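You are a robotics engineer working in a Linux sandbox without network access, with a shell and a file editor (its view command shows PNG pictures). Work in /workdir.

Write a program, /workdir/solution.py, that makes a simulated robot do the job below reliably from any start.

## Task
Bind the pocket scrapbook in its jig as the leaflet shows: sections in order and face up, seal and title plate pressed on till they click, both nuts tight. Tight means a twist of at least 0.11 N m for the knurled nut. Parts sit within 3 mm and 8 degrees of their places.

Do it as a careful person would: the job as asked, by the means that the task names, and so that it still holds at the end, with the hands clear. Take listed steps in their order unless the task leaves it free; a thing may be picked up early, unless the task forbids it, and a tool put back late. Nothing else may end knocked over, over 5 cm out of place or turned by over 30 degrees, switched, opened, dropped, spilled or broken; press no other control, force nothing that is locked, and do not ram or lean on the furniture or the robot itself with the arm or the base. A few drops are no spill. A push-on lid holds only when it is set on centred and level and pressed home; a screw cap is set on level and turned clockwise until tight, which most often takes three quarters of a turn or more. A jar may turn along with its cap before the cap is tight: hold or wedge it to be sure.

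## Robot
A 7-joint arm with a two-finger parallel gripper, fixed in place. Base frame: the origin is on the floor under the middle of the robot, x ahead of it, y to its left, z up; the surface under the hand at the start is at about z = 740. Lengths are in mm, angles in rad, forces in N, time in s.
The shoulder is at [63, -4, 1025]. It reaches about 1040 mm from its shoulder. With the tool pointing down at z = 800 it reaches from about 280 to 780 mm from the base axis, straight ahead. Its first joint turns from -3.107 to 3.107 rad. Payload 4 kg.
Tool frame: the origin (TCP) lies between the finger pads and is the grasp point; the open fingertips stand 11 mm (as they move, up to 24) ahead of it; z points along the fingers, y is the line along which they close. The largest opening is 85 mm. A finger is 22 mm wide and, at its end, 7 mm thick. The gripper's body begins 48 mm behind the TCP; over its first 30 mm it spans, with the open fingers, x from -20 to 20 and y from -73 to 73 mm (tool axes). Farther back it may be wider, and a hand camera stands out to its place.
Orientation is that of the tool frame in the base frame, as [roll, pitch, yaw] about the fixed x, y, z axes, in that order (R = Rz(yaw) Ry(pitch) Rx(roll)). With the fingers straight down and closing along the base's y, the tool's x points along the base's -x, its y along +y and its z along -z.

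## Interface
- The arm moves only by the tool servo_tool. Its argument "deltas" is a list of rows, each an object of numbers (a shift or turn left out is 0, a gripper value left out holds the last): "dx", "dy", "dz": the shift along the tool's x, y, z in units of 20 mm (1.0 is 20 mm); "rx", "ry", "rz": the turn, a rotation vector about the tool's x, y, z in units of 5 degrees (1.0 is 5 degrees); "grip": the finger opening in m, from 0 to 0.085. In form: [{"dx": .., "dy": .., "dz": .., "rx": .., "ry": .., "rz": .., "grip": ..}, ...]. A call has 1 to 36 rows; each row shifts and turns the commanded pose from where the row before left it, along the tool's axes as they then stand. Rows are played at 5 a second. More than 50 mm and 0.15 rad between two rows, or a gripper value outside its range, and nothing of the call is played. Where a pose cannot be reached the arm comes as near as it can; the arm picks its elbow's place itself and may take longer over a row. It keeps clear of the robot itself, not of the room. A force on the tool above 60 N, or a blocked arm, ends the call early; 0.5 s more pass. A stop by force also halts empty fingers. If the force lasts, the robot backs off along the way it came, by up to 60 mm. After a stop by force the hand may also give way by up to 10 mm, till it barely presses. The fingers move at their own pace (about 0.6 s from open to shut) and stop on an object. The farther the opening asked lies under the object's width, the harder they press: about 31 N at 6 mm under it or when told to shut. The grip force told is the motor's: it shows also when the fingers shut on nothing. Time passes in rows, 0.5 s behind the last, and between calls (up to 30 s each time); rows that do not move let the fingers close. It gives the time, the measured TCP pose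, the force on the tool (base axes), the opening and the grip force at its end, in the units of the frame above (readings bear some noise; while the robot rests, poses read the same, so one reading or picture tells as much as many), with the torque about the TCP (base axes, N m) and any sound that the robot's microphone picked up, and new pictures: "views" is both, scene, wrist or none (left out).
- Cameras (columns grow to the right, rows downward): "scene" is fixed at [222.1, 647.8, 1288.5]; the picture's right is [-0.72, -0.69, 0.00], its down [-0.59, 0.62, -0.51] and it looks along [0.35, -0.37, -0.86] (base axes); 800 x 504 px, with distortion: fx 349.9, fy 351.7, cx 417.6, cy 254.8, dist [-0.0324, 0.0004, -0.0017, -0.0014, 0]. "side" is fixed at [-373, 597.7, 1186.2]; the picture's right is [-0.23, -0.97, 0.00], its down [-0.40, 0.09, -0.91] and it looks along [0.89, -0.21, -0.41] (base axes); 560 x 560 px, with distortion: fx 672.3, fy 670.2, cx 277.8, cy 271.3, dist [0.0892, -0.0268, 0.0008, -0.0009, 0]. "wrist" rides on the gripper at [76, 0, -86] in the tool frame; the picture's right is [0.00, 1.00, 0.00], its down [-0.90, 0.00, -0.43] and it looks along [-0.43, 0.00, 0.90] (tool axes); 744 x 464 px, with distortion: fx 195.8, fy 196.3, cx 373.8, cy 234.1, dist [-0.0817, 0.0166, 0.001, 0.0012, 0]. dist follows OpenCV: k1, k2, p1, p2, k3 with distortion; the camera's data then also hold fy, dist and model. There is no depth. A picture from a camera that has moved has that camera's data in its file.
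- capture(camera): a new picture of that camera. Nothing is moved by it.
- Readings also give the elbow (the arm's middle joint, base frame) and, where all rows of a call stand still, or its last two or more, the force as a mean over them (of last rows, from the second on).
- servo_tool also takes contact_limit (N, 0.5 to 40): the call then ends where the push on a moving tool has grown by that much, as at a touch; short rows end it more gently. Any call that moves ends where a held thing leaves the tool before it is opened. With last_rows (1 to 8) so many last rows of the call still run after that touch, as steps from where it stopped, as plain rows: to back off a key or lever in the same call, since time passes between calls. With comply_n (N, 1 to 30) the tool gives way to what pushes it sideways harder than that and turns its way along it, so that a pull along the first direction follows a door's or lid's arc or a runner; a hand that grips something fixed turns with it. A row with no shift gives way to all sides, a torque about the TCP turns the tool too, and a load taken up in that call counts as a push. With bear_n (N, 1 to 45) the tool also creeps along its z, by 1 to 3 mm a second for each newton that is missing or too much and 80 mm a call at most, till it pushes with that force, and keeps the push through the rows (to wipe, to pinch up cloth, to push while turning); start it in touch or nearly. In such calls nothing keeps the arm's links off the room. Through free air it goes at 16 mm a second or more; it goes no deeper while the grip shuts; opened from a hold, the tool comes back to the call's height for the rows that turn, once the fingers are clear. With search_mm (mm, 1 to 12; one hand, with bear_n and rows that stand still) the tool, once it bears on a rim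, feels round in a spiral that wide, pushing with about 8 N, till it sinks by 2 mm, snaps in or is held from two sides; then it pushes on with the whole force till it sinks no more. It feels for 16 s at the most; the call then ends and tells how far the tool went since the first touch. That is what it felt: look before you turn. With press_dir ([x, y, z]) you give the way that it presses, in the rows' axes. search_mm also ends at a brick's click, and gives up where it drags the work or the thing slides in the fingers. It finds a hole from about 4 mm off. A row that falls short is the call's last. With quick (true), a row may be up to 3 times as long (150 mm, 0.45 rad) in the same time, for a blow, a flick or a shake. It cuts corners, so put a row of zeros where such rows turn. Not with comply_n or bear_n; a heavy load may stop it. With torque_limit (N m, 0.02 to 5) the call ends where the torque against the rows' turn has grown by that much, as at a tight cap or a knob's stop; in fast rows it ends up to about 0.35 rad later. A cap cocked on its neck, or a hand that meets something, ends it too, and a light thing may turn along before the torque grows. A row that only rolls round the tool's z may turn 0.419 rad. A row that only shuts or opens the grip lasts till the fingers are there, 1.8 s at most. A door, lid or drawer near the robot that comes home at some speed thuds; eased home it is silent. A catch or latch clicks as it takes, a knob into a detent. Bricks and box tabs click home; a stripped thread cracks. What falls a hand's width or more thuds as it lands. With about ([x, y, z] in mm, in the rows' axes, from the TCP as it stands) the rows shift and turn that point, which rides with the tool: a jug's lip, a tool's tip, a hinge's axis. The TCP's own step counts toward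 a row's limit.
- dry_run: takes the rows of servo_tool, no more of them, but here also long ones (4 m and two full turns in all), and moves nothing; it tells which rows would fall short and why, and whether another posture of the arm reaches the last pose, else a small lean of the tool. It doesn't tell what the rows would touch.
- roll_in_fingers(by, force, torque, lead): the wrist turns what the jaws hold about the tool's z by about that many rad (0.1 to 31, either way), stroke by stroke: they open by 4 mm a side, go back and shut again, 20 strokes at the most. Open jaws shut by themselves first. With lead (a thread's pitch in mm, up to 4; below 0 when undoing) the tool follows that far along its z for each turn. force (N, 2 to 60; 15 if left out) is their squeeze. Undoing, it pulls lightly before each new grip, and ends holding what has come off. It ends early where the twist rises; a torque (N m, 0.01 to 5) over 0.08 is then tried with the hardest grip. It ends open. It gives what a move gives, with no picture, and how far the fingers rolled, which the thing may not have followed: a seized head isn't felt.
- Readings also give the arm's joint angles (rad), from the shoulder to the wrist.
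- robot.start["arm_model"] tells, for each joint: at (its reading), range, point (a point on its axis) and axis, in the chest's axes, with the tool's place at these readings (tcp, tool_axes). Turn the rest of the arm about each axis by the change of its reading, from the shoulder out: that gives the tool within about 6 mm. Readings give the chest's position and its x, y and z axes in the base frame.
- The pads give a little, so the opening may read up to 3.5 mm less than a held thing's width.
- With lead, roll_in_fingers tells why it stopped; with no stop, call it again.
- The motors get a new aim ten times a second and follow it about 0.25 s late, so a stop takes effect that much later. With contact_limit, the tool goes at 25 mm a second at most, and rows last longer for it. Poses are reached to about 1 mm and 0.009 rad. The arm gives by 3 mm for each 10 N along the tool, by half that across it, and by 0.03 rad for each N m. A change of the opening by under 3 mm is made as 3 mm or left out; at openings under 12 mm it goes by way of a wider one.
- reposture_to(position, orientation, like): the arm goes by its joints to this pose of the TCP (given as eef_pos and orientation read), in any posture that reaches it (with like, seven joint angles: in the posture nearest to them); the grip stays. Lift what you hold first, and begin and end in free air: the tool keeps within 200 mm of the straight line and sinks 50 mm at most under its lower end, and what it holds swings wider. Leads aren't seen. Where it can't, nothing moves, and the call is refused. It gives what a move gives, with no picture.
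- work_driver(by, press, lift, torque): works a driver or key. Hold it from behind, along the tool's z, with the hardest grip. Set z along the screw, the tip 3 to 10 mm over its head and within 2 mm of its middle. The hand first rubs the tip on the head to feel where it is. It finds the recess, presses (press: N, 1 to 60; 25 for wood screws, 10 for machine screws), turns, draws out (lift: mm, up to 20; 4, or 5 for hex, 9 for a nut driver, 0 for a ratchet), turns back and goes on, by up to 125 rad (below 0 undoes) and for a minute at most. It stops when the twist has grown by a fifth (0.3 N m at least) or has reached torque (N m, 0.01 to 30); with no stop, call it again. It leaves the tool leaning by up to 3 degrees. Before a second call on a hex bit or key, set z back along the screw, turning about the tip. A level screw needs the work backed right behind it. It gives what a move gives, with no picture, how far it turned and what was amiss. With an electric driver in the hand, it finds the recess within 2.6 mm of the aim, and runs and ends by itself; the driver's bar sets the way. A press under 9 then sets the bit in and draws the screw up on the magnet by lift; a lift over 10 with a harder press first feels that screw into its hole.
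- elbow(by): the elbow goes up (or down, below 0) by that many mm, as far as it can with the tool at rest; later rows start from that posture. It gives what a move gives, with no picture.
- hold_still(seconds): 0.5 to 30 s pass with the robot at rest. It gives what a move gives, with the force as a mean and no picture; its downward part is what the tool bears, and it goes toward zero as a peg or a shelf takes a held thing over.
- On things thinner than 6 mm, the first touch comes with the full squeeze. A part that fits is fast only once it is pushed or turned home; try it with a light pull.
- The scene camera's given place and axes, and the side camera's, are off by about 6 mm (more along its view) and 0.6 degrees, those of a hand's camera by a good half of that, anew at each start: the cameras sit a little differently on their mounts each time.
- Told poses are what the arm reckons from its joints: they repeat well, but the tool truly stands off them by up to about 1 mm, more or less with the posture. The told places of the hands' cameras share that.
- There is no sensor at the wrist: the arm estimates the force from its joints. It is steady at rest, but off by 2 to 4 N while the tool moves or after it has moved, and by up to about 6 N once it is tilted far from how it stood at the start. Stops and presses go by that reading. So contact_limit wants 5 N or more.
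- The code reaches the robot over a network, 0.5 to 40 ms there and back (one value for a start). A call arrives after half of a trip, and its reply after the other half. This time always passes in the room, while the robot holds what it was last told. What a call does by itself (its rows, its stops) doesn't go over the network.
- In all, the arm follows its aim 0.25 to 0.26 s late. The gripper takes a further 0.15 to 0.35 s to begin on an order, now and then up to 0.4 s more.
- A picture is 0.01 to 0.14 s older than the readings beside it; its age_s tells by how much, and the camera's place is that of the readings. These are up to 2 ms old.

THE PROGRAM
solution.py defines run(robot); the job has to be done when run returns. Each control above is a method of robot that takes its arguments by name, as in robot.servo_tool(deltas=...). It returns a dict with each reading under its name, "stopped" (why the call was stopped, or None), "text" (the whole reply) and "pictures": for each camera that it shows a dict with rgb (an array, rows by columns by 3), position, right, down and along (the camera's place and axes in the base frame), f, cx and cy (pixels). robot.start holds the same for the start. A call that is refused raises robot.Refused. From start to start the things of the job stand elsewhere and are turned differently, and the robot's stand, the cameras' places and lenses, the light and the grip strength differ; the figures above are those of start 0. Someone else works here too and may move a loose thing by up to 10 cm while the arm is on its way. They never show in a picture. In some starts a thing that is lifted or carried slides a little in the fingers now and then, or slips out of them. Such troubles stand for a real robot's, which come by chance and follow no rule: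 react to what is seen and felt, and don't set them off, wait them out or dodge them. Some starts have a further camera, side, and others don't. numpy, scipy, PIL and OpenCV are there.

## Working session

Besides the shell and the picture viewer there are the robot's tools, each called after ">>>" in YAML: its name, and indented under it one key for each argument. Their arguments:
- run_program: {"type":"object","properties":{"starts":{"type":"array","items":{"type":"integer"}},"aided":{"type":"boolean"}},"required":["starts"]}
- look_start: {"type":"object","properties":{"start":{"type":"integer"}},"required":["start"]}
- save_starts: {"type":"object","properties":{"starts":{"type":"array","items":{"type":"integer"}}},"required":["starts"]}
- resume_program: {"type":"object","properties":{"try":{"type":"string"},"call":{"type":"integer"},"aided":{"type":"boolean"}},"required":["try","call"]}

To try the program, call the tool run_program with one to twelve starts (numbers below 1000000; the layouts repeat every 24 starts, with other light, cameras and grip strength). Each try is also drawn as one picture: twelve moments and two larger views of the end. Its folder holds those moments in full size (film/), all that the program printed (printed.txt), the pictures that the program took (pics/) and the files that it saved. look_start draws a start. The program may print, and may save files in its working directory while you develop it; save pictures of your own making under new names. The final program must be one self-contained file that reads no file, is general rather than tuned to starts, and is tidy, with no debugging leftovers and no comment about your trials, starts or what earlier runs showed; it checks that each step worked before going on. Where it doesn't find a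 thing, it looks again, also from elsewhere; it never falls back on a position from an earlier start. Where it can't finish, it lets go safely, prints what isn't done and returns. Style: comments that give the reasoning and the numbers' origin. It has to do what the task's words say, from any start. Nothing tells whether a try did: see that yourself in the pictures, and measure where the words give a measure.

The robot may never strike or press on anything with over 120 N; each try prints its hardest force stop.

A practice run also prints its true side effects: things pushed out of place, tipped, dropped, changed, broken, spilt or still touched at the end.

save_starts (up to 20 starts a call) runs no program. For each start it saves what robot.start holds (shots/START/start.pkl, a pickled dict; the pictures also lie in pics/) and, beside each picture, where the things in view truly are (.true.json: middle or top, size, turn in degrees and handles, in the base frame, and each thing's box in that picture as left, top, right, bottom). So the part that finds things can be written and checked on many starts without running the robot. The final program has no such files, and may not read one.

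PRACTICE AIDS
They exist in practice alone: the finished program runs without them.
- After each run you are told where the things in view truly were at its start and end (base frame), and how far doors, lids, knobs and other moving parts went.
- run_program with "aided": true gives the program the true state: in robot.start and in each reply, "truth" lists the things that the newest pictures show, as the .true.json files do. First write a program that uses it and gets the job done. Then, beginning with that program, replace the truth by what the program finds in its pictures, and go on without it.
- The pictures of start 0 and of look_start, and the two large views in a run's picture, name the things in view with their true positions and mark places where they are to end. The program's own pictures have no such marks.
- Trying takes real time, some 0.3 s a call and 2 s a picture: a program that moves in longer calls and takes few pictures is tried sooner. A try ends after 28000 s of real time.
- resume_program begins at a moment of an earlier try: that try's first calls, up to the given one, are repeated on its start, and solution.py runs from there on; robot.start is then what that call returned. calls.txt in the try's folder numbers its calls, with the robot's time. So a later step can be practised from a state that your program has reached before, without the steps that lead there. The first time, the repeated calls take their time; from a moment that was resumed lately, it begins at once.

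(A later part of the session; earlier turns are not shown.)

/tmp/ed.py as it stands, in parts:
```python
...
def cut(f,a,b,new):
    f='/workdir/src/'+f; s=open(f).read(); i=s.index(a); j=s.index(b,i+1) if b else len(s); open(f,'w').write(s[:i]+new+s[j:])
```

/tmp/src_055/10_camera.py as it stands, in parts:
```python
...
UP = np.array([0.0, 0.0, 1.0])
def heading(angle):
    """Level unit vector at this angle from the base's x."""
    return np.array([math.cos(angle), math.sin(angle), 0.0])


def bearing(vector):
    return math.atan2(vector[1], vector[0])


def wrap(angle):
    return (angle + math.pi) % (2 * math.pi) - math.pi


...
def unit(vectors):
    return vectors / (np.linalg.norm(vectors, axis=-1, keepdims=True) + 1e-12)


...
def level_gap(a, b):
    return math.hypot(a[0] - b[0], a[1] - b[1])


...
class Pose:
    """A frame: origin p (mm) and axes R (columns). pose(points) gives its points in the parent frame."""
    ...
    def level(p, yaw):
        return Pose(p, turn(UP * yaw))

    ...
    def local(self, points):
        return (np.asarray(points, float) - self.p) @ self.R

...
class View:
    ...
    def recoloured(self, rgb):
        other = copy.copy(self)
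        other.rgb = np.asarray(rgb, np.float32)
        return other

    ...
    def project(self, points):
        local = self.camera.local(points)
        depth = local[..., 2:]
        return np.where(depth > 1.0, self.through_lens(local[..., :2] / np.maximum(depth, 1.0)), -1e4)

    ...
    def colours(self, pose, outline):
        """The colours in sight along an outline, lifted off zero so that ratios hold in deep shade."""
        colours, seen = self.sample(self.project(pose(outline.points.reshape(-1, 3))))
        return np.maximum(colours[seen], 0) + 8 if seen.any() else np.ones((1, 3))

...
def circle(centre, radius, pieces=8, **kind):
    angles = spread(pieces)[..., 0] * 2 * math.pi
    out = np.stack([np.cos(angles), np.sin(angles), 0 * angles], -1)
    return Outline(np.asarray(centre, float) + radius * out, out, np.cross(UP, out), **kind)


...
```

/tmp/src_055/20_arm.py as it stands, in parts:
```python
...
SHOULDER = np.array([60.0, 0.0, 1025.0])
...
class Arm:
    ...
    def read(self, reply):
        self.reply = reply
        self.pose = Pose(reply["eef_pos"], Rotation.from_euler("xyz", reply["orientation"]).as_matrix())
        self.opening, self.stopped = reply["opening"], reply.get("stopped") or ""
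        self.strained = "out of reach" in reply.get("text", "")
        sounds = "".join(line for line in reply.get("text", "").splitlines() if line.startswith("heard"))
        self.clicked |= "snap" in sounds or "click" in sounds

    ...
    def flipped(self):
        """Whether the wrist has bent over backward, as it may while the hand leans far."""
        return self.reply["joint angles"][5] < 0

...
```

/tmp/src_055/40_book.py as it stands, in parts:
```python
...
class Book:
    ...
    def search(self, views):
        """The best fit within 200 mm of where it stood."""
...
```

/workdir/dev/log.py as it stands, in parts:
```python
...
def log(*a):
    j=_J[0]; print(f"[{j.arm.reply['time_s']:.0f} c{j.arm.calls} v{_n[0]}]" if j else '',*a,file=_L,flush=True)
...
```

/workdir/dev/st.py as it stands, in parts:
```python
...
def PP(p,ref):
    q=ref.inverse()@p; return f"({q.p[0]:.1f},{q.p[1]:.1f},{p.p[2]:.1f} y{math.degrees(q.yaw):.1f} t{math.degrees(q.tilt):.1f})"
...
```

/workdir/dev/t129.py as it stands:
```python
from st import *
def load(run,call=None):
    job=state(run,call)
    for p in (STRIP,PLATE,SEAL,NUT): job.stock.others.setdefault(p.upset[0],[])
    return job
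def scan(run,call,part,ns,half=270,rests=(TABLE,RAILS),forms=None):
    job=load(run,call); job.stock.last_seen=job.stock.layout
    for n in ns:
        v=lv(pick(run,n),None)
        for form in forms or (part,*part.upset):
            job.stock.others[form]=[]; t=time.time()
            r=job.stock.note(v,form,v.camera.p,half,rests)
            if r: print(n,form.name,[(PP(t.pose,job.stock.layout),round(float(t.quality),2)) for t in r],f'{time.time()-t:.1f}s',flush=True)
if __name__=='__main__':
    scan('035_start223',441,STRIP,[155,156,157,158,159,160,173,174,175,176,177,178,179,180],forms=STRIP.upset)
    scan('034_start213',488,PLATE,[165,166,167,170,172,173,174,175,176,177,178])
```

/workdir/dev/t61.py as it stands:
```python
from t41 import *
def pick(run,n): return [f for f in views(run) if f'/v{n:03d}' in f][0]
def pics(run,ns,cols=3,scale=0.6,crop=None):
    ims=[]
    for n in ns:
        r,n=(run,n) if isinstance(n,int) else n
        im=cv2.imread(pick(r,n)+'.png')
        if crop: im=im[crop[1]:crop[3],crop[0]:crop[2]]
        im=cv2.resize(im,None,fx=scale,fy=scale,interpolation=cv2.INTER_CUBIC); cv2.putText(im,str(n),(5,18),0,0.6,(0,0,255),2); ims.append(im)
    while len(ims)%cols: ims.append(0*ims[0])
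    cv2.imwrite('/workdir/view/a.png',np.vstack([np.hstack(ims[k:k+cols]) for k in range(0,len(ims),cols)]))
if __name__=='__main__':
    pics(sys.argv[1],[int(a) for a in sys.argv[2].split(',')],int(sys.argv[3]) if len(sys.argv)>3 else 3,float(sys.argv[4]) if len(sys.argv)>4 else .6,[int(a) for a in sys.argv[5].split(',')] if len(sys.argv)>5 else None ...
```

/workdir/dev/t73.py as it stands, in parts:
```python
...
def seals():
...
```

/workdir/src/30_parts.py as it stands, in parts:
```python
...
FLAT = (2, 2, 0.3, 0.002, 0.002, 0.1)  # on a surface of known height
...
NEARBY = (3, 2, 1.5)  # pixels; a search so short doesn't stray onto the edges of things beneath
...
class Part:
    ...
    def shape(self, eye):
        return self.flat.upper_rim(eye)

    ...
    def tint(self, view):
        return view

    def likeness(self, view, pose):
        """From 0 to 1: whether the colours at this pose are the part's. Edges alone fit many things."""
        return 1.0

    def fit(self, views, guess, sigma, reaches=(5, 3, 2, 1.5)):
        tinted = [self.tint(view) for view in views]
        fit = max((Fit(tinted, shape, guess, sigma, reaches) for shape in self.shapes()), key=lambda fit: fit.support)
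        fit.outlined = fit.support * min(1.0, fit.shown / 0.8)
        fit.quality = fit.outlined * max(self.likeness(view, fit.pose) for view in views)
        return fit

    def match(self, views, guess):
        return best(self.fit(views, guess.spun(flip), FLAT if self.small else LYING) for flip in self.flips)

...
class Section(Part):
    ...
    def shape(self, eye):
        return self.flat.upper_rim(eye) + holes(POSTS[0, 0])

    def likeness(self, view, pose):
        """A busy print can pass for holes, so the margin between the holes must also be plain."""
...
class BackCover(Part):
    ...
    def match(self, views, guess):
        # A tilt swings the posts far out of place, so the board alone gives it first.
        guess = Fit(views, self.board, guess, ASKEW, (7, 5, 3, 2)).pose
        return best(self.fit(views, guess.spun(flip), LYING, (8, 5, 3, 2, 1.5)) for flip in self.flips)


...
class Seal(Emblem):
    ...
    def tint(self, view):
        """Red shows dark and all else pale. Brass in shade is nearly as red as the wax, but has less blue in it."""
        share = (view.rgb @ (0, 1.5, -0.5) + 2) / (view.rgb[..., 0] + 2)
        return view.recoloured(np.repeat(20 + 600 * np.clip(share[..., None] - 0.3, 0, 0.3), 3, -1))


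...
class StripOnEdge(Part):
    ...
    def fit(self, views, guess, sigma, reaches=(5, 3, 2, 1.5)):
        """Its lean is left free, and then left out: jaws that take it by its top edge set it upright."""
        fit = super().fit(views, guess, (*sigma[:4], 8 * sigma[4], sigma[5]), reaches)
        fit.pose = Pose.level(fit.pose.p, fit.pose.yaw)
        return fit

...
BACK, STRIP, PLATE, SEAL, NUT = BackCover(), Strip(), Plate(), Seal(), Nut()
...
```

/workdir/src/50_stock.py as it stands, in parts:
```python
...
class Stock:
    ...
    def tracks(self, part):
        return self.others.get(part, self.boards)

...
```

```bash
cd /workdir; awk '/== press_on title/{f=1} /== thread brass/{f=0} f' runs/060_start269/log.txt | cut -c1-170 | head -70; cat src/20_arm.py | head -150
```

```text
[639 c497 v161] == press_on title plate cpu 76
[644 c501 v163]   bookfit 2 [0.16 0.54] 0.9 sup 0.68 shown 0.93
[646 c503 v164]   note title plate [('(-10.5,-162.0,756.0 y1.1 t0.0)', 0.85)]
[648 c505 v165]   note title plate [('(-10.8,-163.2,755.9 y-3.9 t0.0)', 0.85)]
[650 c507 v166]   locate q 0.64 (-10.6,-163.2,756.0 y-5.1 t0.0) from (-10.8,-163.2,755.9 y-3.9 t0.0)
[652 c508 v166]  grasp title plate (-10.6,-163.2,756.0 y-5.1 t0.0) side 0 lean [0. 0.] roll -45 cover 4.5 open 28 at [0. 0.] doubt 3.0
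[655 c511 v166]   reach_down True (-10.6,-163.2,756.0 y-5.1 t0.0) over goal 0.3
[656 c512 v166]   grip 8 18.2 [-2.1, 0.0, 1.5]
[656 c513 v167]   hold [-0.21  0.   -0.27] [-0.09 -0.29  0.18] seen [-1.06  0.01 -0.26] sup 0.93 0.81 op 18.2
[659 c516 v168]   bookfit 1 [0.49 1.63] 0.0 sup 0.72 shown 0.65
[665 c518 v169]   hold MOVED [-0.43 -0.01 -3.17] [-0.08 -0.37  0.37] seen [-1.28 -0.   -3.17] sup 0.76 0.91 op 18.2
[665 c518 v169]   bookfit 1 [-0.12  0.03] 0.3 sup 0.66 shown 0.63
[670 c522 v169]   offer (0, 0, 0) (-41.4,42.1,841.5 y3.0 t0.4) goal (-41.1,42.4,835.9 y3.1 t0.4)
[672 c523 v169]   feel press_on True above goal 9.9 side [-0.66 -0.06] F [-1.6, -1.1, 3.3]
[678 c527 v169]   feel touch True above goal 4.5 side [-0.19  0.26] F [-1.7, 0.0, 3.0]
[678 c527 v169]  TOUCH 0.5
[679 c528 v169]   bear 12 (-41.7,43.0,836.3 y3.1 t0.0) [-2.6, -2.2, 11.0] False
[681 c529 v169] HEARD ['heard: snap'] [-4.5, -7.1, 24.5]
[681 c529 v169]   bear 24 (-41.9,42.9,836.0 y3.0 t0.2) [-4.5, -7.1, 24.5] True
[682 c530 v169] == press_on seal cpu 78
[685 c535 v171]   bookfit 2 [0.57 0.23] -0.1 sup 0.65 shown 0.93
[687 c537 v172]   note seal [('(-74.4,-160.2,758.0 y-5.1 t0.0)', 0.42)]
[689 c539 v173]   locate q 0.41 (-74.4,-160.0,758.0 y-179.7 t0.0) from (-74.4,-160.1,757.9 y179.9 t0.0)
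[692 c542 v174]   note seal []
[696 c544 v175]   note seal []
[698 c546 v176]   note seal [('(-70.7,-157.3,746.9 y-5.1 t0.0)', 0.66)]
[700 c548 v177]   note seal []
[702 c550 v178]   note seal [('(-70.7,-157.3,746.9 y-5.1 t0.0)', 0.66)]
[704 c552 v179]   note seal [('(-70.7,-157.3,746.9 y-5.1 t0.0)', 0.66)]
[706 c554 v180]   note seal []
[710 c556 v181]   note seal [('(-70.7,-157.3,746.9 y-5.1 t0.0)', 0.66)]
[713 c558 v182]   note seal [('(-70.7,-157.3,746.9 y-5.1 t0.0)', 0.66)]
[717 c560 v183]   note seal []
[720 c562 v184]   note seal [('(-70.7,-157.3,746.9 y-5.1 t0.0)', 0.66)]
[724 c564 v185]   note seal [('(-70.7,-157.3,746.9 y-5.1 t0.0)', 0.66)]
[729 c566 v186]   note seal [('(-70.7,-157.3,746.9 y-5.1 t0.0)', 0.66)]
[732 c568 v187]   note seal []
[734 c570 v188]   note seal [('(-67.3,-161.9,746.9 y-5.1 t0.0)', 0.94)]
[736 c572 v189]   note seal [('(-67.3,-161.9,746.9 y-5.1 t0.0)', 0.94)]
[738 c574 v190]   note seal [('(-82.9,-158.5,746.9 y-5.1 t0.0)', 0.9)]
[741 c576 v191]   note seal [('(-67.3,-161.9,746.9 y-5.1 t0.0)', 0.94)]
[743 c578 v192]   note seal []
[744 c580 v193]   note seal []
[747 c582 v194]   note seal []
[750 c584 v195]   note seal []
[752 c586 v196]   note seal []
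[754 c588 v197]   note seal []
[756 c590 v198]   note seal [('(-82.9,-158.5,746.9 y-5.1 t0.0)', 0.9)]
[758 c592 v199]   note seal []
[760 c594 v200]   note seal [('(-67.3,-161.9,746.9 y-5.1 t0.0)', 0.94)]
[763 c596 v201]   note seal []
[765 c598 v202]   note seal []
[767 c600 v203]   note seal []
[769 c602 v204]   note seal []
[771 c604 v205]   note seal []
[773 c606 v206]   note seal []
[776 c608 v207]   note seal []
[776 c608 v207] SETBACK the seal is not in sight
[776 c608 v207]  recover NoneType (237.1,-23.4,864.2 y90.1 t0.2) 0.0
[784 c614 v209]   bookfit 2 [-0.39 -0.23] -0.2 sup 0.7 shown 0.93
[788 c616 v210]   note seal []
[788 c616 v210]   note overturned seal []
[790 c618 v211]   note seal [('(-70.9,-156.8,746.9 y-5.1 t0.0)', 0.65)]
[790 c618 v211]   note overturned seal []
[792 c620 v212]   note seal [('(-74.6,-157.7,746.8 y-5.1 t0.0)', 0.65)]
[794 c622 v213]   locate q 0.42 (-75.5,-158.1,747.0 y-57.2 t0.0) from (-75.4,-158.0,746.8 y-61.4 t0.0)
[798 c624 v214]   note seal [('(-74.8,-160.7,752.9 y-5.1 t0.0)', 0.65)]
[800 c626 v215]   locate q 0.42 (-76.0,-160.4,750.0 y-40.9 t0.0) from (-75.8,-160.3,752.9 y-39.3 t0.0)
[801 c627 v215]  grasp seal (-75.8,-160.3,753.0 y-5.1 t0.0) side 0 lean [0. 0.] roll -51 cover 6.5 open 38 at [0. 0.] doubt 12.0
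[804 c629 v215]   feel reach_down True above goal 6.7 side [0.33 0.39] F [-2.1, -0.9, 2.3]


# ---------------------------------------------------------------- the arm

ROW_MM, ROW_RAD = 20.0, math.radians(5)  # servo_tool's units
MOST_ROWS = 36
SHOULDER = np.array([60.0, 0.0, 1025.0])
WRIST_TO_TCP = 309.5  # from the arm's model, as is the 735 mm of upper arm and forearm together
CAMERA_ON_HAND = np.array([76.0, 0.0, -86.0])
REACH = 720.0  # shoulder to wrist, with the elbow still a little bent
MOST_WRIST_ROLL = math.radians(150)  # the last joint ends at 175 degrees
TOUCH = 6.0  # N; the force reading errs by up to 4 N while the arm moves
HELD_BACK = 2.5  # mm; a free arm ends within half of this of its aim


class Setback(Exception):
    """A step went wrong in a way that another try may mend."""


class Missing(Setback):
    """A part is nowhere to be seen."""


def downward(angle):
    """Tool axes with the fingers straight down and the camera's side (tool x) at this angle."""
    return np.c_[heading(angle), np.cross(-UP, heading(angle)), -UP]


def stance(pose):
    """A tool pose's roll against the direction away from the shoulder, and its lean in its own axes."""
    axis = np.cross(-UP, pose.R[:, 2])
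    lean = unit(axis) * math.atan2(np.linalg.norm(axis), -pose.R[2, 2])
    upright = turn(-lean) @ pose.R
    return wrap(bearing(upright[:, 0]) - bearing(pose.p - SHOULDER)), lean @ upright


def in_reach(tool):
    wrist = tool((0, 0, -WRIST_TO_TCP))
    return (np.linalg.norm(wrist - SHOULDER) <= REACH and level_gap(wrist, SHOULDER) > 230
            and abs(stance(tool)[0]) < MOST_WRIST_ROLL - 0.3 * tool.tilt)


def drawn_in(tool):
    """The same pose, shifted level toward the shoulder as far as it takes to reach it."""
    wrist = tool((0, 0, -WRIST_TO_TCP)) - SHOULDER
    excess = math.hypot(*wrist[:2]) - math.sqrt((REACH + 5) ** 2 - wrist[2] ** 2)
    return tool.shifted(-max(excess, 0.0) * unit(at_height(wrist, 0)))


def between(a, b, step):
    """Poses along the straight line from a to b. The hand rolls the way round that the last joint allows."""
    (roll_a, lean_a), (roll_b, lean_b) = stance(a), stance(b)
    first = roll_a + bearing(a.p - SHOULDER)
    roll = roll_b - roll_a + wrap(bearing(b.p - SHOULDER) - bearing(a.p - SHOULDER))
    swing = abs(roll) + np.linalg.norm(lean_b - lean_a)
    count = max(1, math.ceil(max(np.linalg.norm(b.p - a.p) / step, swing / 0.13)))  # a row turns 0.15 rad at most
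    return [Pose(a.p + s * (b.p - a.p), downward(first + s * roll) @ turn(lean_a + s * (lean_b - lean_a)))
            for s in np.arange(1, count + 1) / count]


class Arm:
    """The controls in terms of poses. aim is the commanded pose, from which the next rows count."""

    def __init__(self, robot):
        self.robot = robot
        self.mount = np.zeros(6)
        self.clicked = False
        self.read(robot.start)
        self.aim = self.pose

    def read(self, reply):
        self.reply = reply
        self.pose = Pose(reply["eef_pos"], Rotation.from_euler("xyz", reply["orientation"]).as_matrix())
        self.opening, self.stopped = reply["opening"], reply.get("stopped") or ""
        self.strained = "out of reach" in reply.get("text", "")
        sounds = "".join(line for line in reply.get("text", "").splitlines() if line.startswith("heard"))
        self.clicked |= "snap" in sounds or "click" in sounds

    def rows(self, poses):
        rows = []
        for before, after in zip([self.aim] + poses, poses):
            step = np.r_[before.local(after.p) / ROW_MM, turn_vector(before.R.T @ after.R) / ROW_RAD]
            rows.append(dict(zip(("dx", "dy", "dz", "rx", "ry", "rz"), map(float, step))))
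        return rows

    def play(self, poses, grip=None, **options):
        """Runs one row a pose. True if it ended at a touch that it was told to feel for."""
        far = not options and max(np.linalg.norm(pose.p - self.aim.p) for pose in poses) > 60
        count = 6 if far and max(pose.tilt for pose in poses) > 0.15 else MOST_ROWS
        for first in range(0, len(poses), count):
            if far:
                self.raise_elbow()
            part = poses[first:first + count]
            rows = self.rows(part)
            if grip is not None:
                rows[0]["grip"] = float(np.clip(grip, 0, 85)) / 1000
            self.read(self.robot.servo_tool(deltas=rows, **options))
            self.aim = self.commanded([self.aim] + part, options)
            if self.stopped and options and "left the tool" not in self.stopped:
                return True
            if self.stopped or (self.strained and not alike(self.pose, part[-1], 5, 0.05)):
                raise Setback(self.stopped or "the arm can't get there")
        return False

    def swivel(self):
        """The angle by which the elbow stands aside from its highest place."""
        axis = unit(self.pose((0, 0, -WRIST_TO_TCP)) - SHOULDER)
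        aside, elbow = unit(np.cross(UP, axis)), self.reply["elbow"] - SHOULDER
        return math.atan2(elbow @ aside, elbow @ np.cross(axis, aside))

    def raise_elbow(self):
        """The elbow drifts aside when the hand leans at long reach, and then the wrist's joints run out."""
        for _ in range(4):
            if abs(self.swivel()) > 0.35:  # what MOST_WRIST_ROLL leaves to spare
                self.read(self.robot.elbow(by=100))

    def flipped(self):
        """Whether the wrist has bent over backward, as it may while the hand leans far."""
        return self.reply["joint angles"][5] < 0

    def straighten(self):
        """Goes into the plain posture, high over the table with the elbow up and the wrist unrolled."""
        away = bearing(self.pose.p - SHOULDER)
        stretched = (515, 240, -1.24, (-0.2, 0.0, 2.0, 0.0, 0.1, 0.0))  # the only way back for a flipped wrist
        plain = (min(level_gap(self.pose.p, SHOULDER), 500), -40, 0.0, (0.3, 0.0, 1.5, 0.0, 1.3, 0.0))
        for out, up, pitch, joints in (stretched, plain) if self.flipped() else (plain,):
            place = SHOULDER + out * heading(away) + up * UP
            with contextlib.suppress(self.robot.Refused):
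                self.read(self.robot.reposture_to(position=place.tolist(), orientation=[math.pi, pitch, away],
                                                  like=[away, *joints]))
                self.aim = self.pose

    def commanded(self, poses, options):
        """Where the robot counts on from after a call along these poses."""
        if "row's line" in self.stopped:
            path = [pose for a, b in zip(poses, poses[1:]) for pose in between(a, b, 0.2)]
            return min(path, key=lambda pose: np.linalg.norm(pose.p - self.pose.p))
        last, gap = poses[-1], np.linalg.norm(poses[-1].p - self.pose.p)
        if "contact_limit" in options and gap > HELD_BACK and not (self.stopped or self.strained):
            return last
        if self.stopped or "bear_n" in options or gap > 5:
            return self.pose
        # The readings scatter about the commanded pose; leaning toward them keeps small errors from adding up.
        return last.nudged(0.4 * np.r_[self.pose.p - last.p, turn_vector(self.pose.R @ last.R.T)])

    def move(self, *goals, step=35.0, **options):
        """Goes through the goals, step mm a row, and rests for a row so that a picture shows the last pose."""
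        poses = [self.aim]
        for goal in goals:
            poses += map(drawn_in, between(poses[-1], goal, step))
```

>>> save_starts:
  starts: [263,239,215,191,287,311]

```text
shots/263: start.pkl, pics/000_scene.true.json, pics/000_wrist.true.json, pics/000_side.true.json
shots/239: start.pkl, pics/000_scene.true.json, pics/000_wrist.true.json, pics/000_side.true.json
shots/215: start.pkl, pics/000_scene.true.json, pics/000_wrist.true.json, pics/000_side.true.json
shots/191: start.pkl, pics/000_scene.true.json, pics/000_wrist.true.json, pics/000_side.true.json
shots/287: start.pkl, pics/000_scene.true.json, pics/000_wrist.true.json, pics/000_side.true.json
shots/311: start.pkl, pics/000_scene.true.json, pics/000_wrist.true.json, pics/000_side.true.json
```

```bash
cd /workdir; python - <<'E'
import pickle,glob,numpy as np
np.set_printoptions(precision=2,suppress=True,linewidth=200)
for f in sorted(glob.glob('shots/*/start.pkl'),key=lambda f:int(f.split('/')[1])):
    s=pickle.load(open(f,'rb')); p=np.array(s['eef_pos'])
    print(f.split('/')[1], p.round(), round(float(np.hypot(p[0]-60,p[1]))), np.array(s['joint angles']), np.array(s['elbow']).round())
E
head -5 runs/060_start263/calls.txt; cd dev; python t61.py 060_start269 171,172,173,174,175,176,187,212,214 3 1.7 220,60,520,330
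```

```text
0 [369. 276. 984.] 414 [ 0.59  0.32 -0.17  1.69  0.06  1.14  2.36] [ 172.   69. 1425.]
1 [ 281.  438. 1008.] 490 [ 1.1   0.46 -0.    1.38  0.    1.3   2.04] [ 150.  164. 1402.]
2 [307. 342. 994.] 422 [ 0.93  0.32 -0.02  1.65  0.01  1.18  2.19] [ 144.  102. 1424.]
3 [ 111. -446. 1056.] 449 [-1.45  0.34  0.01  1.41 -0.    1.39 -1.68] [  71. -139. 1422.]
4 [ 477. -179. 1079.] 454 [ 0.1   0.39  0.78  1.35 -0.27  1.5  -2.48] [ 225.    9. 1412.]
5 [ 454.   71. 1070.] 400 [-0.59  0.41 -1.13  1.51  0.38  1.46  2.59] [ 192.  -99. 1412.]
6 [ 274.  369. 1076.] 427 [ 1.02  0.28 -0.02  1.43  0.    1.43  2.09] [ 125.   97. 1429.]
7 [ 232.  404. 1027.] 439 [1.17 0.33 0.   1.52 0.   1.29 1.97] [ 119.  124. 1423.]
8 [ 207.  411. 1056.] 436 [ 1.23  0.31  0.01  1.45 -0.    1.38  1.92] [ 108.  118. 1426.]
9 [ -70.  370. 1048.] 392 [ 1.36  0.28 -0.72  1.59  0.19  1.34  1.04] [  91.  110. 1430.]
10 [ 513.  178. 1090.] 487 [-0.    0.5  -0.68  1.16  0.31  1.58  2.53] [ 259.   -7. 1395.]
11 [ 121.  356. 1082.] 362 [ 1.39  0.12 -0.01  1.61  0.    1.41  1.74] [  75.   49. 1442.]
12 [237. 412. 989.] 448 [ 1.16  0.38 -0.01  1.57  0.    1.19  1.98] [ 127.  141. 1416.]
13 [543.  75. 980.] 488 [-0.4   0.68 -0.99  1.42  0.57  1.35  2.52] [ 295. -108. 1357.]
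14 [ 307. -342. 1038.] 422 [-0.94  0.29  0.01  1.55 -0.    1.31 -2.19] [ 126.  -99. 1428.]
15 [ 486.  242. 1060.] 490 [ 0.27  0.47 -0.41  1.24  0.18  1.47  2.48] [ 244.   45. 1401.]
16 [289. 379. 986.] 443 [ 0.96  0.38 -0.09  1.59  0.04  1.18  2.08] [ 153.  123. 1416.]
17 [ 209.  410. 1033.] 437 [ 1.21  0.32 -0.01  1.51  0.    1.31  1.92] [ 112.  122. 1424.]
18 [ 249.  372. 1005.] 418 [ 1.09  0.3  -0.01  1.64  0.    1.21  2.04] [ 122.  107. 1427.]
19 [ 491.  -35. 1026.] 433 [-0.85  0.87 -1.65  1.51  0.87  1.66  2.41] [ 260. -246. 1301.]
20 [ 445.  117. 1019.] 402 [-0.27  0.34 -0.76  1.63  0.25  1.26  2.6 ] [ 191.  -43. 1423.]
21 [  54.  457. 1045.] 457 [ 1.57  0.36 -0.02  1.42  0.01  1.36  1.56] [  66.  149. 1418.]
22 [ 193.  417. 1018.] 438 [ 1.21  0.34 -0.07  1.54  0.02  1.26  1.86] [ 115.  128. 1422.]
23 [ 446.  112. 1008.] 402 [-0.29  0.36 -0.78  1.66  0.26  1.23  2.6 ] [ 196.  -48. 1420.]
24 [ 198.  415. 1030.] 437 [ 1.23  0.33 -0.03  1.52  0.01  1.3   1.89] [ 110.  125. 1424.]
25 [ 252.  426. 1041.] 467 [ 1.15  0.39 -0.    1.39  0.    1.37  1.99] [ 131.  143. 1414.]
26 [ 422.  181. 1082.] 405 [ 0.04  0.27 -0.56  1.47  0.14  1.44  2.54] [ 170.   -1. 1431.]
48 [ 160.  386. 1056.] 399 [ 1.31  0.22 -0.    1.57  0.    1.35  1.83] [  89.   88. 1435.]
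49 [ 497.  -11. 1072.] 437 [ 2.28 -0.74  1.53  1.44  0.75  1.69  2.48] [ 251. -205. 1339.]
191 [ 394.  238. 1078.] 410 [ 0.31  0.26 -0.41  1.47  0.11  1.43  2.42] [ 164.   27. 1432.]
215 [ 177.  424. 1038.] 440 [ 1.29  0.33 -0.01  1.49  0.    1.33  1.84] [ 103.  128. 1423.]
239 [437. 142. 982.] 403 [-0.29  0.44 -0.93  1.71  0.38  1.18  2.41] [ 224.  -58. 1408.]
263 [ 373.   51. 1009.] 318 [-1.88 -0.62 -1.34  1.89 -0.61  1.44 -2.46] [ 127.  242. 1363.]
287 [ 378.  269. 1034.] 417 [ 0.53  0.29 -0.22  1.57  0.07  1.29  2.38] [ 164.   55. 1429.]
311 [  58.  456. 1022.] 456 [ 1.55  0.38 -0.04  1.47  0.02  1.3   1.55] [  69.  154. 1416.]
1 0.1 s capture
2 4.0 s reposture_to
3 8.3 s elbow
4 9.1 s elbow
5 9.9 s elbow
```

View /workdir/view/a.png

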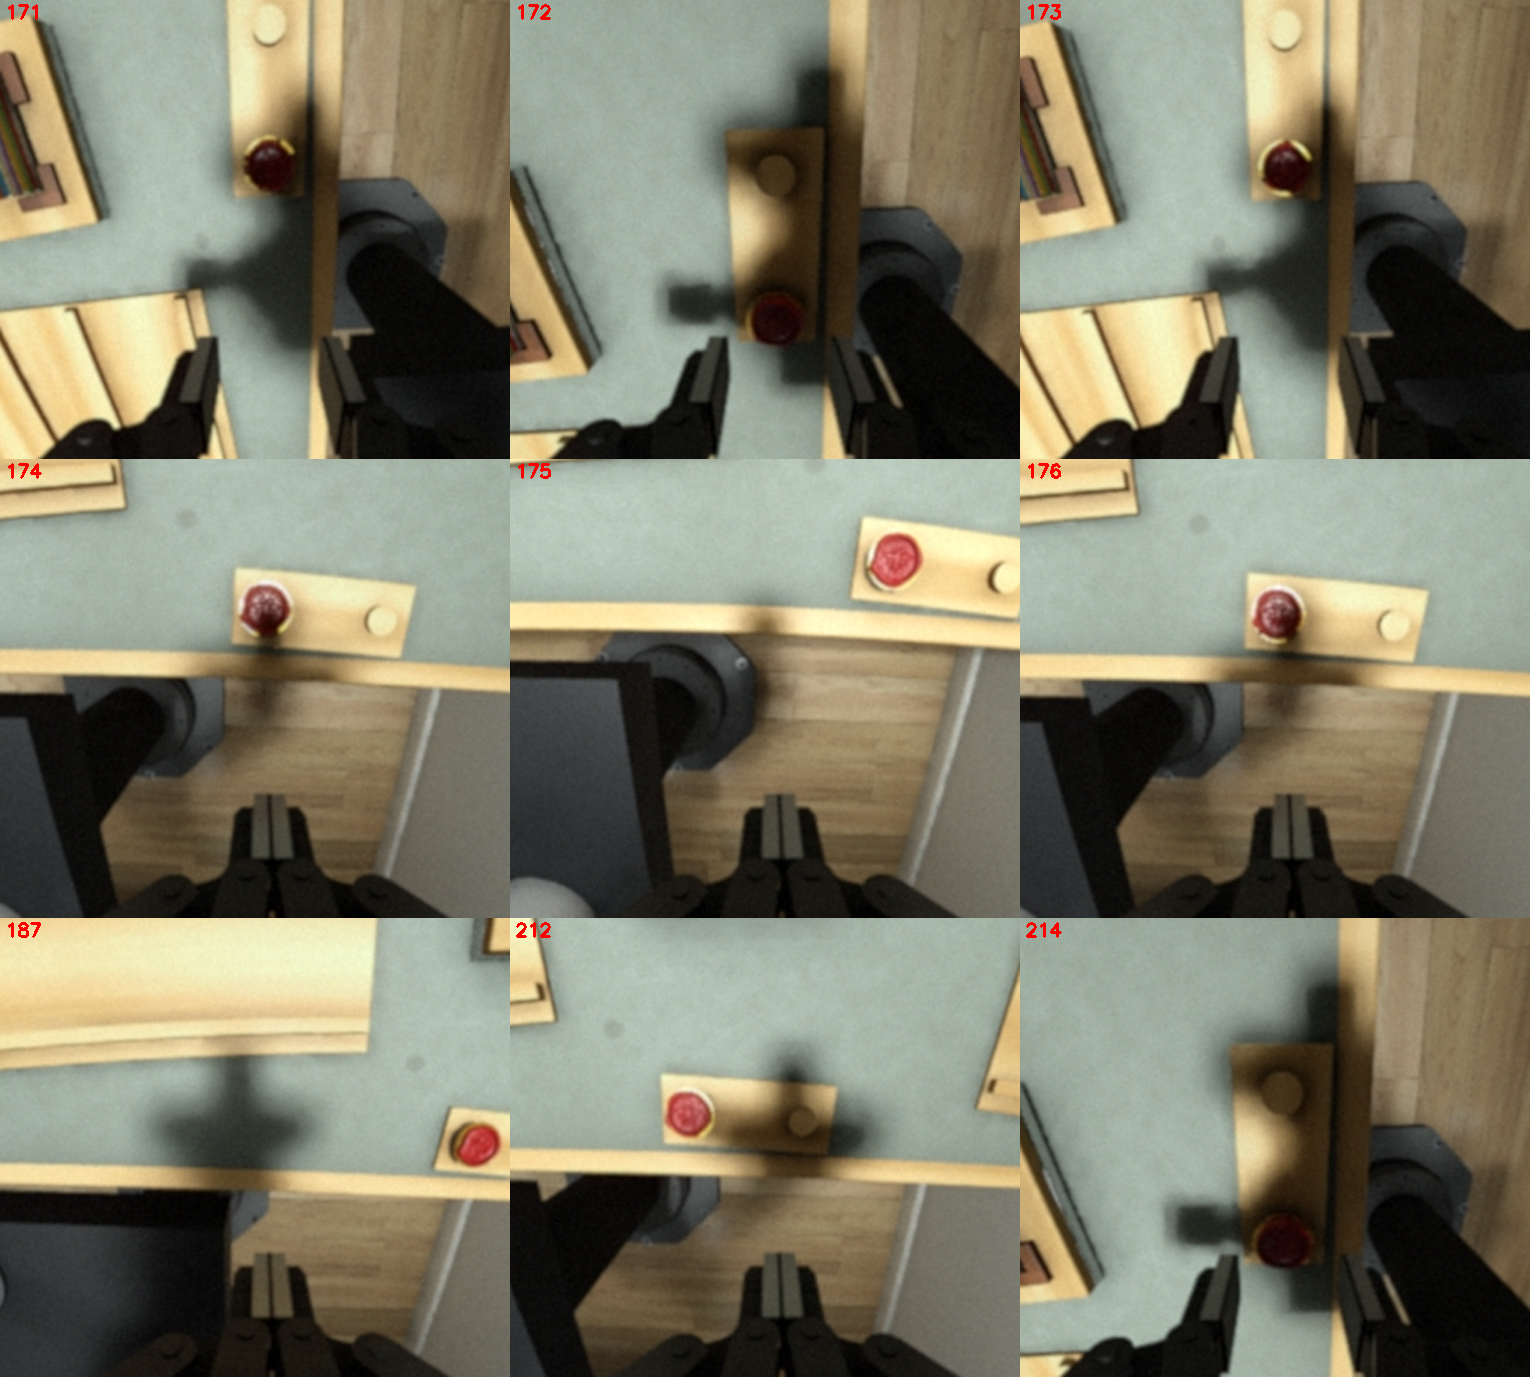

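```bash
cd /workdir/dev; cat > t153.py <<'E'
from t129 import *
run='060_start269'
job=load(run,530); p=job.stock.layout@Pose.level((-74.4,-160.2,0),math.radians(-5))
out=[]
for n in (171,172,173,174,175,176,187,212,213,214):
    v=lv(pick(run,n),None); f=SEAL.match([v],p); 
    c=v.colours(f.pose, circle((0, 0, 0), 9, 4))
    print(n,PP(f.pose,job.stock.layout),'sup %.2f shown %.2f like %.2f q %.2f'%(f.support,f.shown,SEAL.likeness(v,f.pose),f.quality),np.median(c,0).round(), np.percentile((c[:,0]-c[:,1])/(c[:,0]+30),(20,50)).round(2))
    px=v.project(f.pose.p[None])[0].astype(int); t=SEAL.tint(v)
    a=[cv2.resize(np.clip(x.rgb,0,255).astype(np.uint8)[px[1]-25:px[1]+25,px[0]-25:px[0]+25,::-1],None,fx=3,fy=3,interpolation=cv2.INTER_NEAREST) for x in (v,t)]
    out.append(np.vstack(a))
cv2.imwrite('/workdir/view/a.png',np.hstack(out))
E
python t153.py; sed -n '/^class Fit/,/^class [A-Z]/p' ../src/10_camera.py ../src/15_search.py | head -120; python - <<'E'
import cv2,numpy as np
a=cv2.imread('/workdir/runs/060_start263/film.png'); print(a.shape)
s=cv2.imread('/workdir/shots/263/pics/000_scene.png'); d=cv2.imread('/workdir/shots/263/pics/000_side.png')
cv2.imwrite('/workdir/view/b.png',np.hstack([np.pad(s,((0,max(0,d.shape[0]-s.shape[0])),(0,0),(0,0))),np.pad(d,((0,max(0,s.shape[0]-d.shape[0])),(0,0),(0,0)))]))
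E
```

```text
171 (-74.4,-160.2,758.0 y-179.7 t0.0) sup 0.42 shown 1.00 like 0.99 q 0.42 [45. 16. 13.] [0.35 0.39]
172 (-74.0,-158.4,757.9 y142.6 t0.0) sup 0.72 shown 1.00 like 0.79 q 0.57 [40. 15. 15.] [0.31 0.34]
173 (-73.4,-160.3,758.0 y-74.9 t0.0) sup 0.38 shown 1.00 like 0.97 q 0.37 [50. 19. 18.] [0.34 0.41]
174 (-72.9,-157.3,758.0 y61.6 t0.0) sup 0.37 shown 1.00 like 0.73 q 0.27 [130.  71.  64.] [0.3  0.37]
175 (-74.6,-159.8,758.0 y23.5 t0.0) sup 0.43 shown 1.00 like 1.00 q 0.43 [218. 106. 104.] [0.41 0.44]
176 (-75.7,-158.1,758.0 y-65.4 t0.0) sup 0.32 shown 1.00 like 0.71 q 0.22 [157.  70.  61.] [0.29 0.41]
187 (-74.9,-158.1,757.9 y-155.8 t0.0) sup 0.55 shown 1.00 like 1.00 q 0.55 [190.  69.  66.] [0.47 0.56]
212 (-75.9,-158.9,758.0 y21.8 t0.0) sup 0.37 shown 1.00 like 1.00 q 0.37 [189.  94.  83.] [0.39 0.42]
213 (-73.7,-160.7,758.0 y-7.0 t0.0) sup 0.35 shown 1.00 like 0.99 q 0.34 [46. 18. 16.] [0.35 0.39]
214 (-73.8,-158.7,757.8 y124.3 t0.0) sup 0.69 shown 1.00 like 0.65 q 0.45 [37. 15. 14.] [0.28 0.32]
class Fit:
    """The pose of a thing from its outline in one or more views.

    shape(eye) gives the outline as seen from eye (in the thing's frame). The guess holds the result with the
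    spreads in sigma (mm, rad; its own axes). Where mount is given, the hand camera's mount is refined too.
    support is the share of the pieces in sight that lie on an edge; shown is the share in sight.
    """

    def __init__(self, views, shape, guess, sigma, reaches=(5, 3, 2, 1.5), mount=None):
        sigma = np.array(sigma if mount is None else (*sigma, *MOUNT_SIGMA), float)
        state = np.zeros(6) if mount is None else np.r_[np.zeros(6), mount]

        def pose_at(values):
            if mount is not None:
                for view in views:
                    view.remount(values[6:])
            return guess @ Pose(values[:3], turn(values[3:6]))

        def errors_at(values):
            pose = pose_at(values)
            return np.concatenate([e.errors(pose) for e in edges])

        probe = np.tile([1e-2] * 3 + [1e-4] * 3, len(state) // 6)
        for reach in reaches:
            pose = pose_at(state)
            edges = [Edges(view, shape(pose.local(view.camera.p)), pose, reach) for view in views]
            weight = np.concatenate([e.weight for e in edges])
            errors = errors_at(state)
            slopes = np.stack([errors_at(state + d) - errors for d in np.diag(probe)], 1) / probe
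            change = np.zeros(len(state))
            for width in np.geomspace(reach, max(reach / 4, 0.5), 6):  # stray edges lose their say step by step
                trust = weight / (1 + ((errors + slopes @ change) / width) ** 2) ** 2 / EDGE_NOISE ** 2
                normal = slopes.T @ (slopes * trust[:, None]) + np.diag(sigma ** -2)
                change = -np.linalg.solve(normal, slopes.T @ (trust * errors) + state / sigma ** 2)
            state = state + change
        self.pose, self.mount, self.edges = pose_at(state), state[6:], edges
        in_sight = sum((e.outline.weight * e.visible).sum() for e in edges)
        self.support = (weight * np.exp(-(errors_at(state) / 0.9) ** 2)).sum() / max(in_sight, 1e-6)
        self.shown = in_sight / sum(e.outline.weight.sum() for e in edges)


# The hand camera is told to be off by about 3.5 mm (more along its view) and 0.35 degrees.
MOUNT_SIGMA = (5.0, 5.0, 10.0, 0.01, 0.01, 0.01)


# ---------------------------------------------------------------- searching pictures

class Plan:
(1000, 1280, 3)
```

View /workdir/view/a.png

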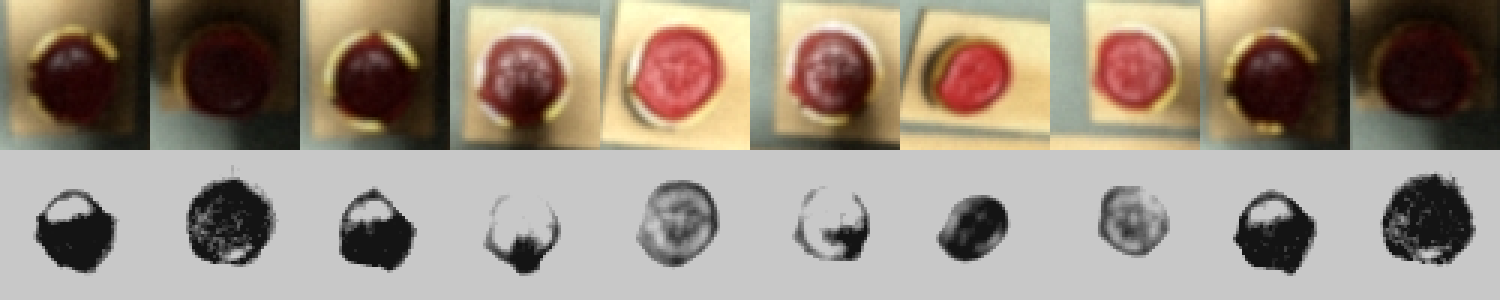

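View /workdir/view/b.png

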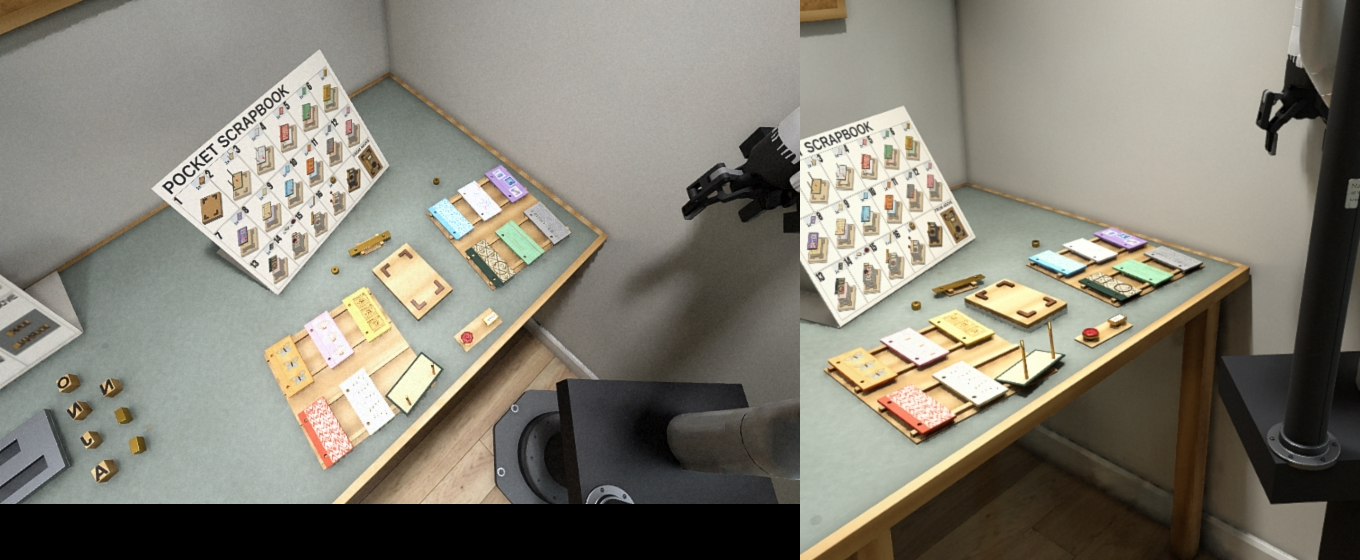

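```bash
cd /workdir/dev; cat > t154.py <<'E'
from t129 import *
import json,re
# pole
rays=[]
for f,px in (('scene',(606,497)),('side',(490,447))):
    d=json.load(open(f'/workdir/shots/263/pics/000_{f}.json'))
    K=np.array([[d['f'],0,d['cx']],[0,d.get('fy',d['f']),d['cy']],[0,0,1]]); u=cv2.undistortPoints(np.array([[px]],float),K,np.array(d['dist'],float))[0,0]
    rays.append((np.array(d['position']),unit(u[0]*np.array(d['right'])+u[1]*np.array(d['down'])+np.array(d['along']))))
A=sum(np.eye(3)-np.outer(w,w) for p,w in rays); b=sum((np.eye(3)-np.outer(w,w))@p for p,w in rays); print('pole foot',np.linalg.solve(A,b), [r[0] for r in rays])
data=[]
for d in sorted(glob.glob('/workdir/runs/0[3-6]*_start*')):
    run=os.path.basename(d)
    if not os.path.exists(d+'/log.txt'): continue
    L=open(d+'/log.txt').read()
    m=re.search(r'\[\d+ c(\d+) v(\d+)\] == press_on seal.*?\[\d+ c\d+ v(\d+)\]   locate q (\S+) \((\S+?),(\S+?),(\S+) y(\S+)',L,re.S)
    if not m or abs(float(m[7])-758)>0.5: continue
    try: job=load(run,int(m[1]))
    except Exception as e: continue
    pl=job.stock.tracks(SEAL)
    if not pl: continue
    pose=job.stock.layout@Pose.level((float(m[5]),float(m[6]),0),0); pose=Pose.level(pose.p,pl[0].pose.yaw)
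    s=re.search(r' v(\d+)\] == thread road',L)
    ns=[int(m[3])-2,int(m[3])-1]+([int(s[1])-1] if s else [])
    data.append((run,ns,pose.p,pose.yaw,float(m[4])))
pickle.dump(data,open('/tmp/seals.pkl','wb')); print(len(data)); print(sorted((d[4],d[0]) for d in data)[:14])
E
python t154.py
```

```text
pole foot [-29.78 172.85 727.94] [array([  52.7,  500.1, 1448.3]), array([-820.9,  529.7, 1360.4])]
72
[(0.41, '035_start224'), (0.41, '060_start269'), (0.42, '053_start231'), (0.49, '035_start221'), (0.53, '056_start252'), (0.55, '053_start236'), (0.57, '034_start205'), (0.57, '055_start248'), (0.57, '056_start260'), (0.58, '034_start214'), (0.58, '055_start246'), (0.59, '035_start227'), (0.59, '055_start244'), (0.59, '055_start247')]
```

```bash
cd /workdir; python - <<'E'
import sys; sys.path.insert(0,'/tmp')
from ed import *
cut('20_arm.py',"        away = bearing(self.pose.p - SHOULDER)\n        stretched","    def commanded",'''        away, (swung, leant, *_) = bearing(self.pose.p - SHOULDER), self.reply["joint angles"]
        # An upper arm that leans back would sweep round into the robot's camera pole, so it is set upright first.
        upright = (315, 110, 0.0, (swung, 0.0, wrap(swung - away), 1.57, 0.0, 1.57, 0.0))
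        stretched = (515, 240, -1.24, (away, -0.2, 0.0, 2.0, 0.0, 0.1, 0.0))  # the only way back for a flipped wrist
        plain = (np.clip(level_gap(self.pose.p, SHOULDER), 400, 500), -40, 0.0, (away, 0.3, 0.0, 1.5, 0.0, 1.3, 0.0))
        for out, up, pitch, joints in [upright] * bool(leant < -0.2) + [stretched] * bool(self.flipped()) + [plain]:
            place = SHOULDER + out * heading(away) + up * UP
            with contextlib.suppress(self.robot.Refused):
                self.read(self.robot.reposture_to(position=place.tolist(), orientation=[math.pi, pitch, away],
                                                  like=list(map(float, joints))))
                self.aim = self.pose

''')
E
bash dev/build.sh dev/log.py; cd dev; cat > t155.py <<'E'
from t129 import *
data=pickle.load(open('/tmp/seals.pkl','rb'))
def mk(kind,lo,hi):
    def tint(self,view):
        r=view.rgb
        if kind=='old': s=(r @ (0, 1.5, -0.5) + 2) / (r[..., 0] + 2); return view.recoloured(np.repeat(20 + 600 * np.clip(s[..., None] - 0.3, 0, 0.3), 3, -1))
        s=(r@kind)/(r[...,0]+10)
        return view.recoloured(np.repeat(20+180*np.clip((hi-s[...,None])/(hi-lo),0,1),3,-1))
    return tint
V={}
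for run,ns,p,yaw,q in data:
    try: V[run]=[lv(pick(run,n),None) for n in ns]
    except Exception as e: pass
for name,t in [('old',mk('old',0,0)),('a',mk((1,-2,1),0.05,0.35)),('b',mk((1,-2,1),0.1,0.3)),('c',mk((1,-1.75,.75),0.15,0.45)),('d',mk((1,-1.75,.75),0.15,0.35)),('e',mk((1,-2,1),0.0,0.25))]:
    Seal.tint=t; S=[]; E=[]
    for run,ns,p,yaw,q in data:
        if run not in V or len(ns)<3: continue
        g=Pose.level(p,yaw); fs=[SEAL.fit([v],g,FLAT,NEARBY) for v in V[run]]
        S.append([f.support for f in fs]); E.append([g.local(f.pose.p)[:2] for f in fs])
    S=np.array(S); E=np.array(E)
    print(name,'mean',S.mean(0).round(2),'p10',np.percentile(S,10,axis=0).round(2),'min',S.min(0).round(2),'err',E.mean(0).round(2).tolist(),E.std(0).round(2).tolist(),flush=True)
E
python t155.py
```

```text
2695 solution.py
old mean [0.69 0.69 0.59] p10 [0.52 0.6  0.42] min [0.39 0.53 0.33] err [[-0.06, -0.02], [0.49, 0.26], [-0.24, 0.37]] [[0.27, 0.29], [0.9, 0.73], [0.86, 1.15]]
a mean [0.66 0.59 0.84] p10 [0.51 0.5  0.63] min [0.47 0.34 0.53] err [[0.19, -0.24], [0.2, 0.32], [-0.31, 0.77]] [[0.64, 0.49], [0.76, 0.58], [0.72, 0.82]]
b mean [0.65 0.59 0.84] p10 [0.5  0.5  0.63] min [0.47 0.35 0.53] err [[0.2, -0.26], [0.13, 0.31], [-0.31, 0.76]] [[0.64, 0.49], [0.76, 0.58], [0.73, 0.81]]
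c mean [0.71 0.65 0.84] p10 [0.58 0.57 0.69] min [0.52 0.48 0.46] err [[0.12, -0.17], [0.32, 0.3], [-0.32, 0.81]] [[0.57, 0.43], [0.79, 0.6], [0.7, 0.78]]
d mean [0.65 0.59 0.83] p10 [0.49 0.49 0.61] min [0.46 0.34 0.54] err [[0.19, -0.25], [0.15, 0.31], [-0.27, 0.79]] [[0.66, 0.51], [0.73, 0.58], [0.74, 0.83]]
e mean [0.55 0.53 0.74] p10 [0.45 0.46 0.52] min [0.4  0.32 0.44] err [[0.24, -0.28], [-0.26, 0.32], [-0.39, 0.64]] [[0.84, 0.7], [0.88, 0.55], [0.79, 0.8]]
```

>>> save_starts:
  starts: [5001,5002,5003,5004,5005,5006,5007,5008,5009,5010,5011,5012,5013,5014,5015,5016,5017,5018,5019,5020]

```text
shots/5001: start.pkl, pics/000_scene.true.json, pics/000_wrist.true.json, pics/000_side.true.json
shots/5002: start.pkl, pics/000_scene.true.json, pics/000_wrist.true.json, pics/000_side.true.json
shots/5003: start.pkl, pics/000_scene.true.json, pics/000_wrist.true.json, pics/000_side.true.json
shots/5004: start.pkl, pics/000_scene.true.json, pics/000_wrist.true.json, pics/000_side.true.json
shots/5005: start.pkl, pics/000_scene.true.json, pics/000_wrist.true.json, pics/000_side.true.json
shots/5006: start.pkl, pics/000_scene.true.json, pics/000_wrist.true.json, pics/000_side.true.json
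shots/5007: start.pkl, pics/000_scene.true.json, pics/000_wrist.true.json, pics/000_side.true.json
shots/5008: start.pkl, pics/000_scene.true.json, pics/000_wrist.true.json, pics/000_side.true.json
shots/5009: start.pkl, pics/000_scene.true.json, pics/000_wrist.true.json, pics/000_side.true.json
shots/5010: start.pkl, pics/000_scene.true.json, pics/000_wrist.true.json, pics/000_side.true.json
shots/5011: start.pkl, pics/000_scene.true.json, pics/000_wrist.true.json, pics/000_side.true.json
shots/5012: start.pkl, pics/000_scene.true.json, pics/000_wrist.true.json, pics/000_side.true.json
shots/5013: start.pkl, pics/000_scene.true.json, pics/000_wrist.true.json, pics/000_side.true.json
shots/5014: start.pkl, pics/000_scene.true.json, pics/000_wrist.true.json, pics/000_side.true.json
shots/5015: start.pkl, pics/000_scene.true.json, pics/000_wrist.true.json, pics/000_side.true.json
shots/5016: start.pkl, pics/000_scene.true.json, pics/000_wrist.true.json, pics/000_side.true.json
shots/5017: start.pkl, pics/000_scene.true.json, pics/000_wrist.true.json, pics/000_side.true.json
shots/5018: start.pkl, pics/000_scene.true.json, pics/000_wrist.true.json, pics/000_side.true.json
shots/5019: start.pkl, pics/000_scene.true.json, pics/000_wrist.true.json, pics/000_side.true.json
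shots/5020: start.pkl, pics/000_scene.true.json, pics/000_wrist.true.json, pics/000_side.true.json
```

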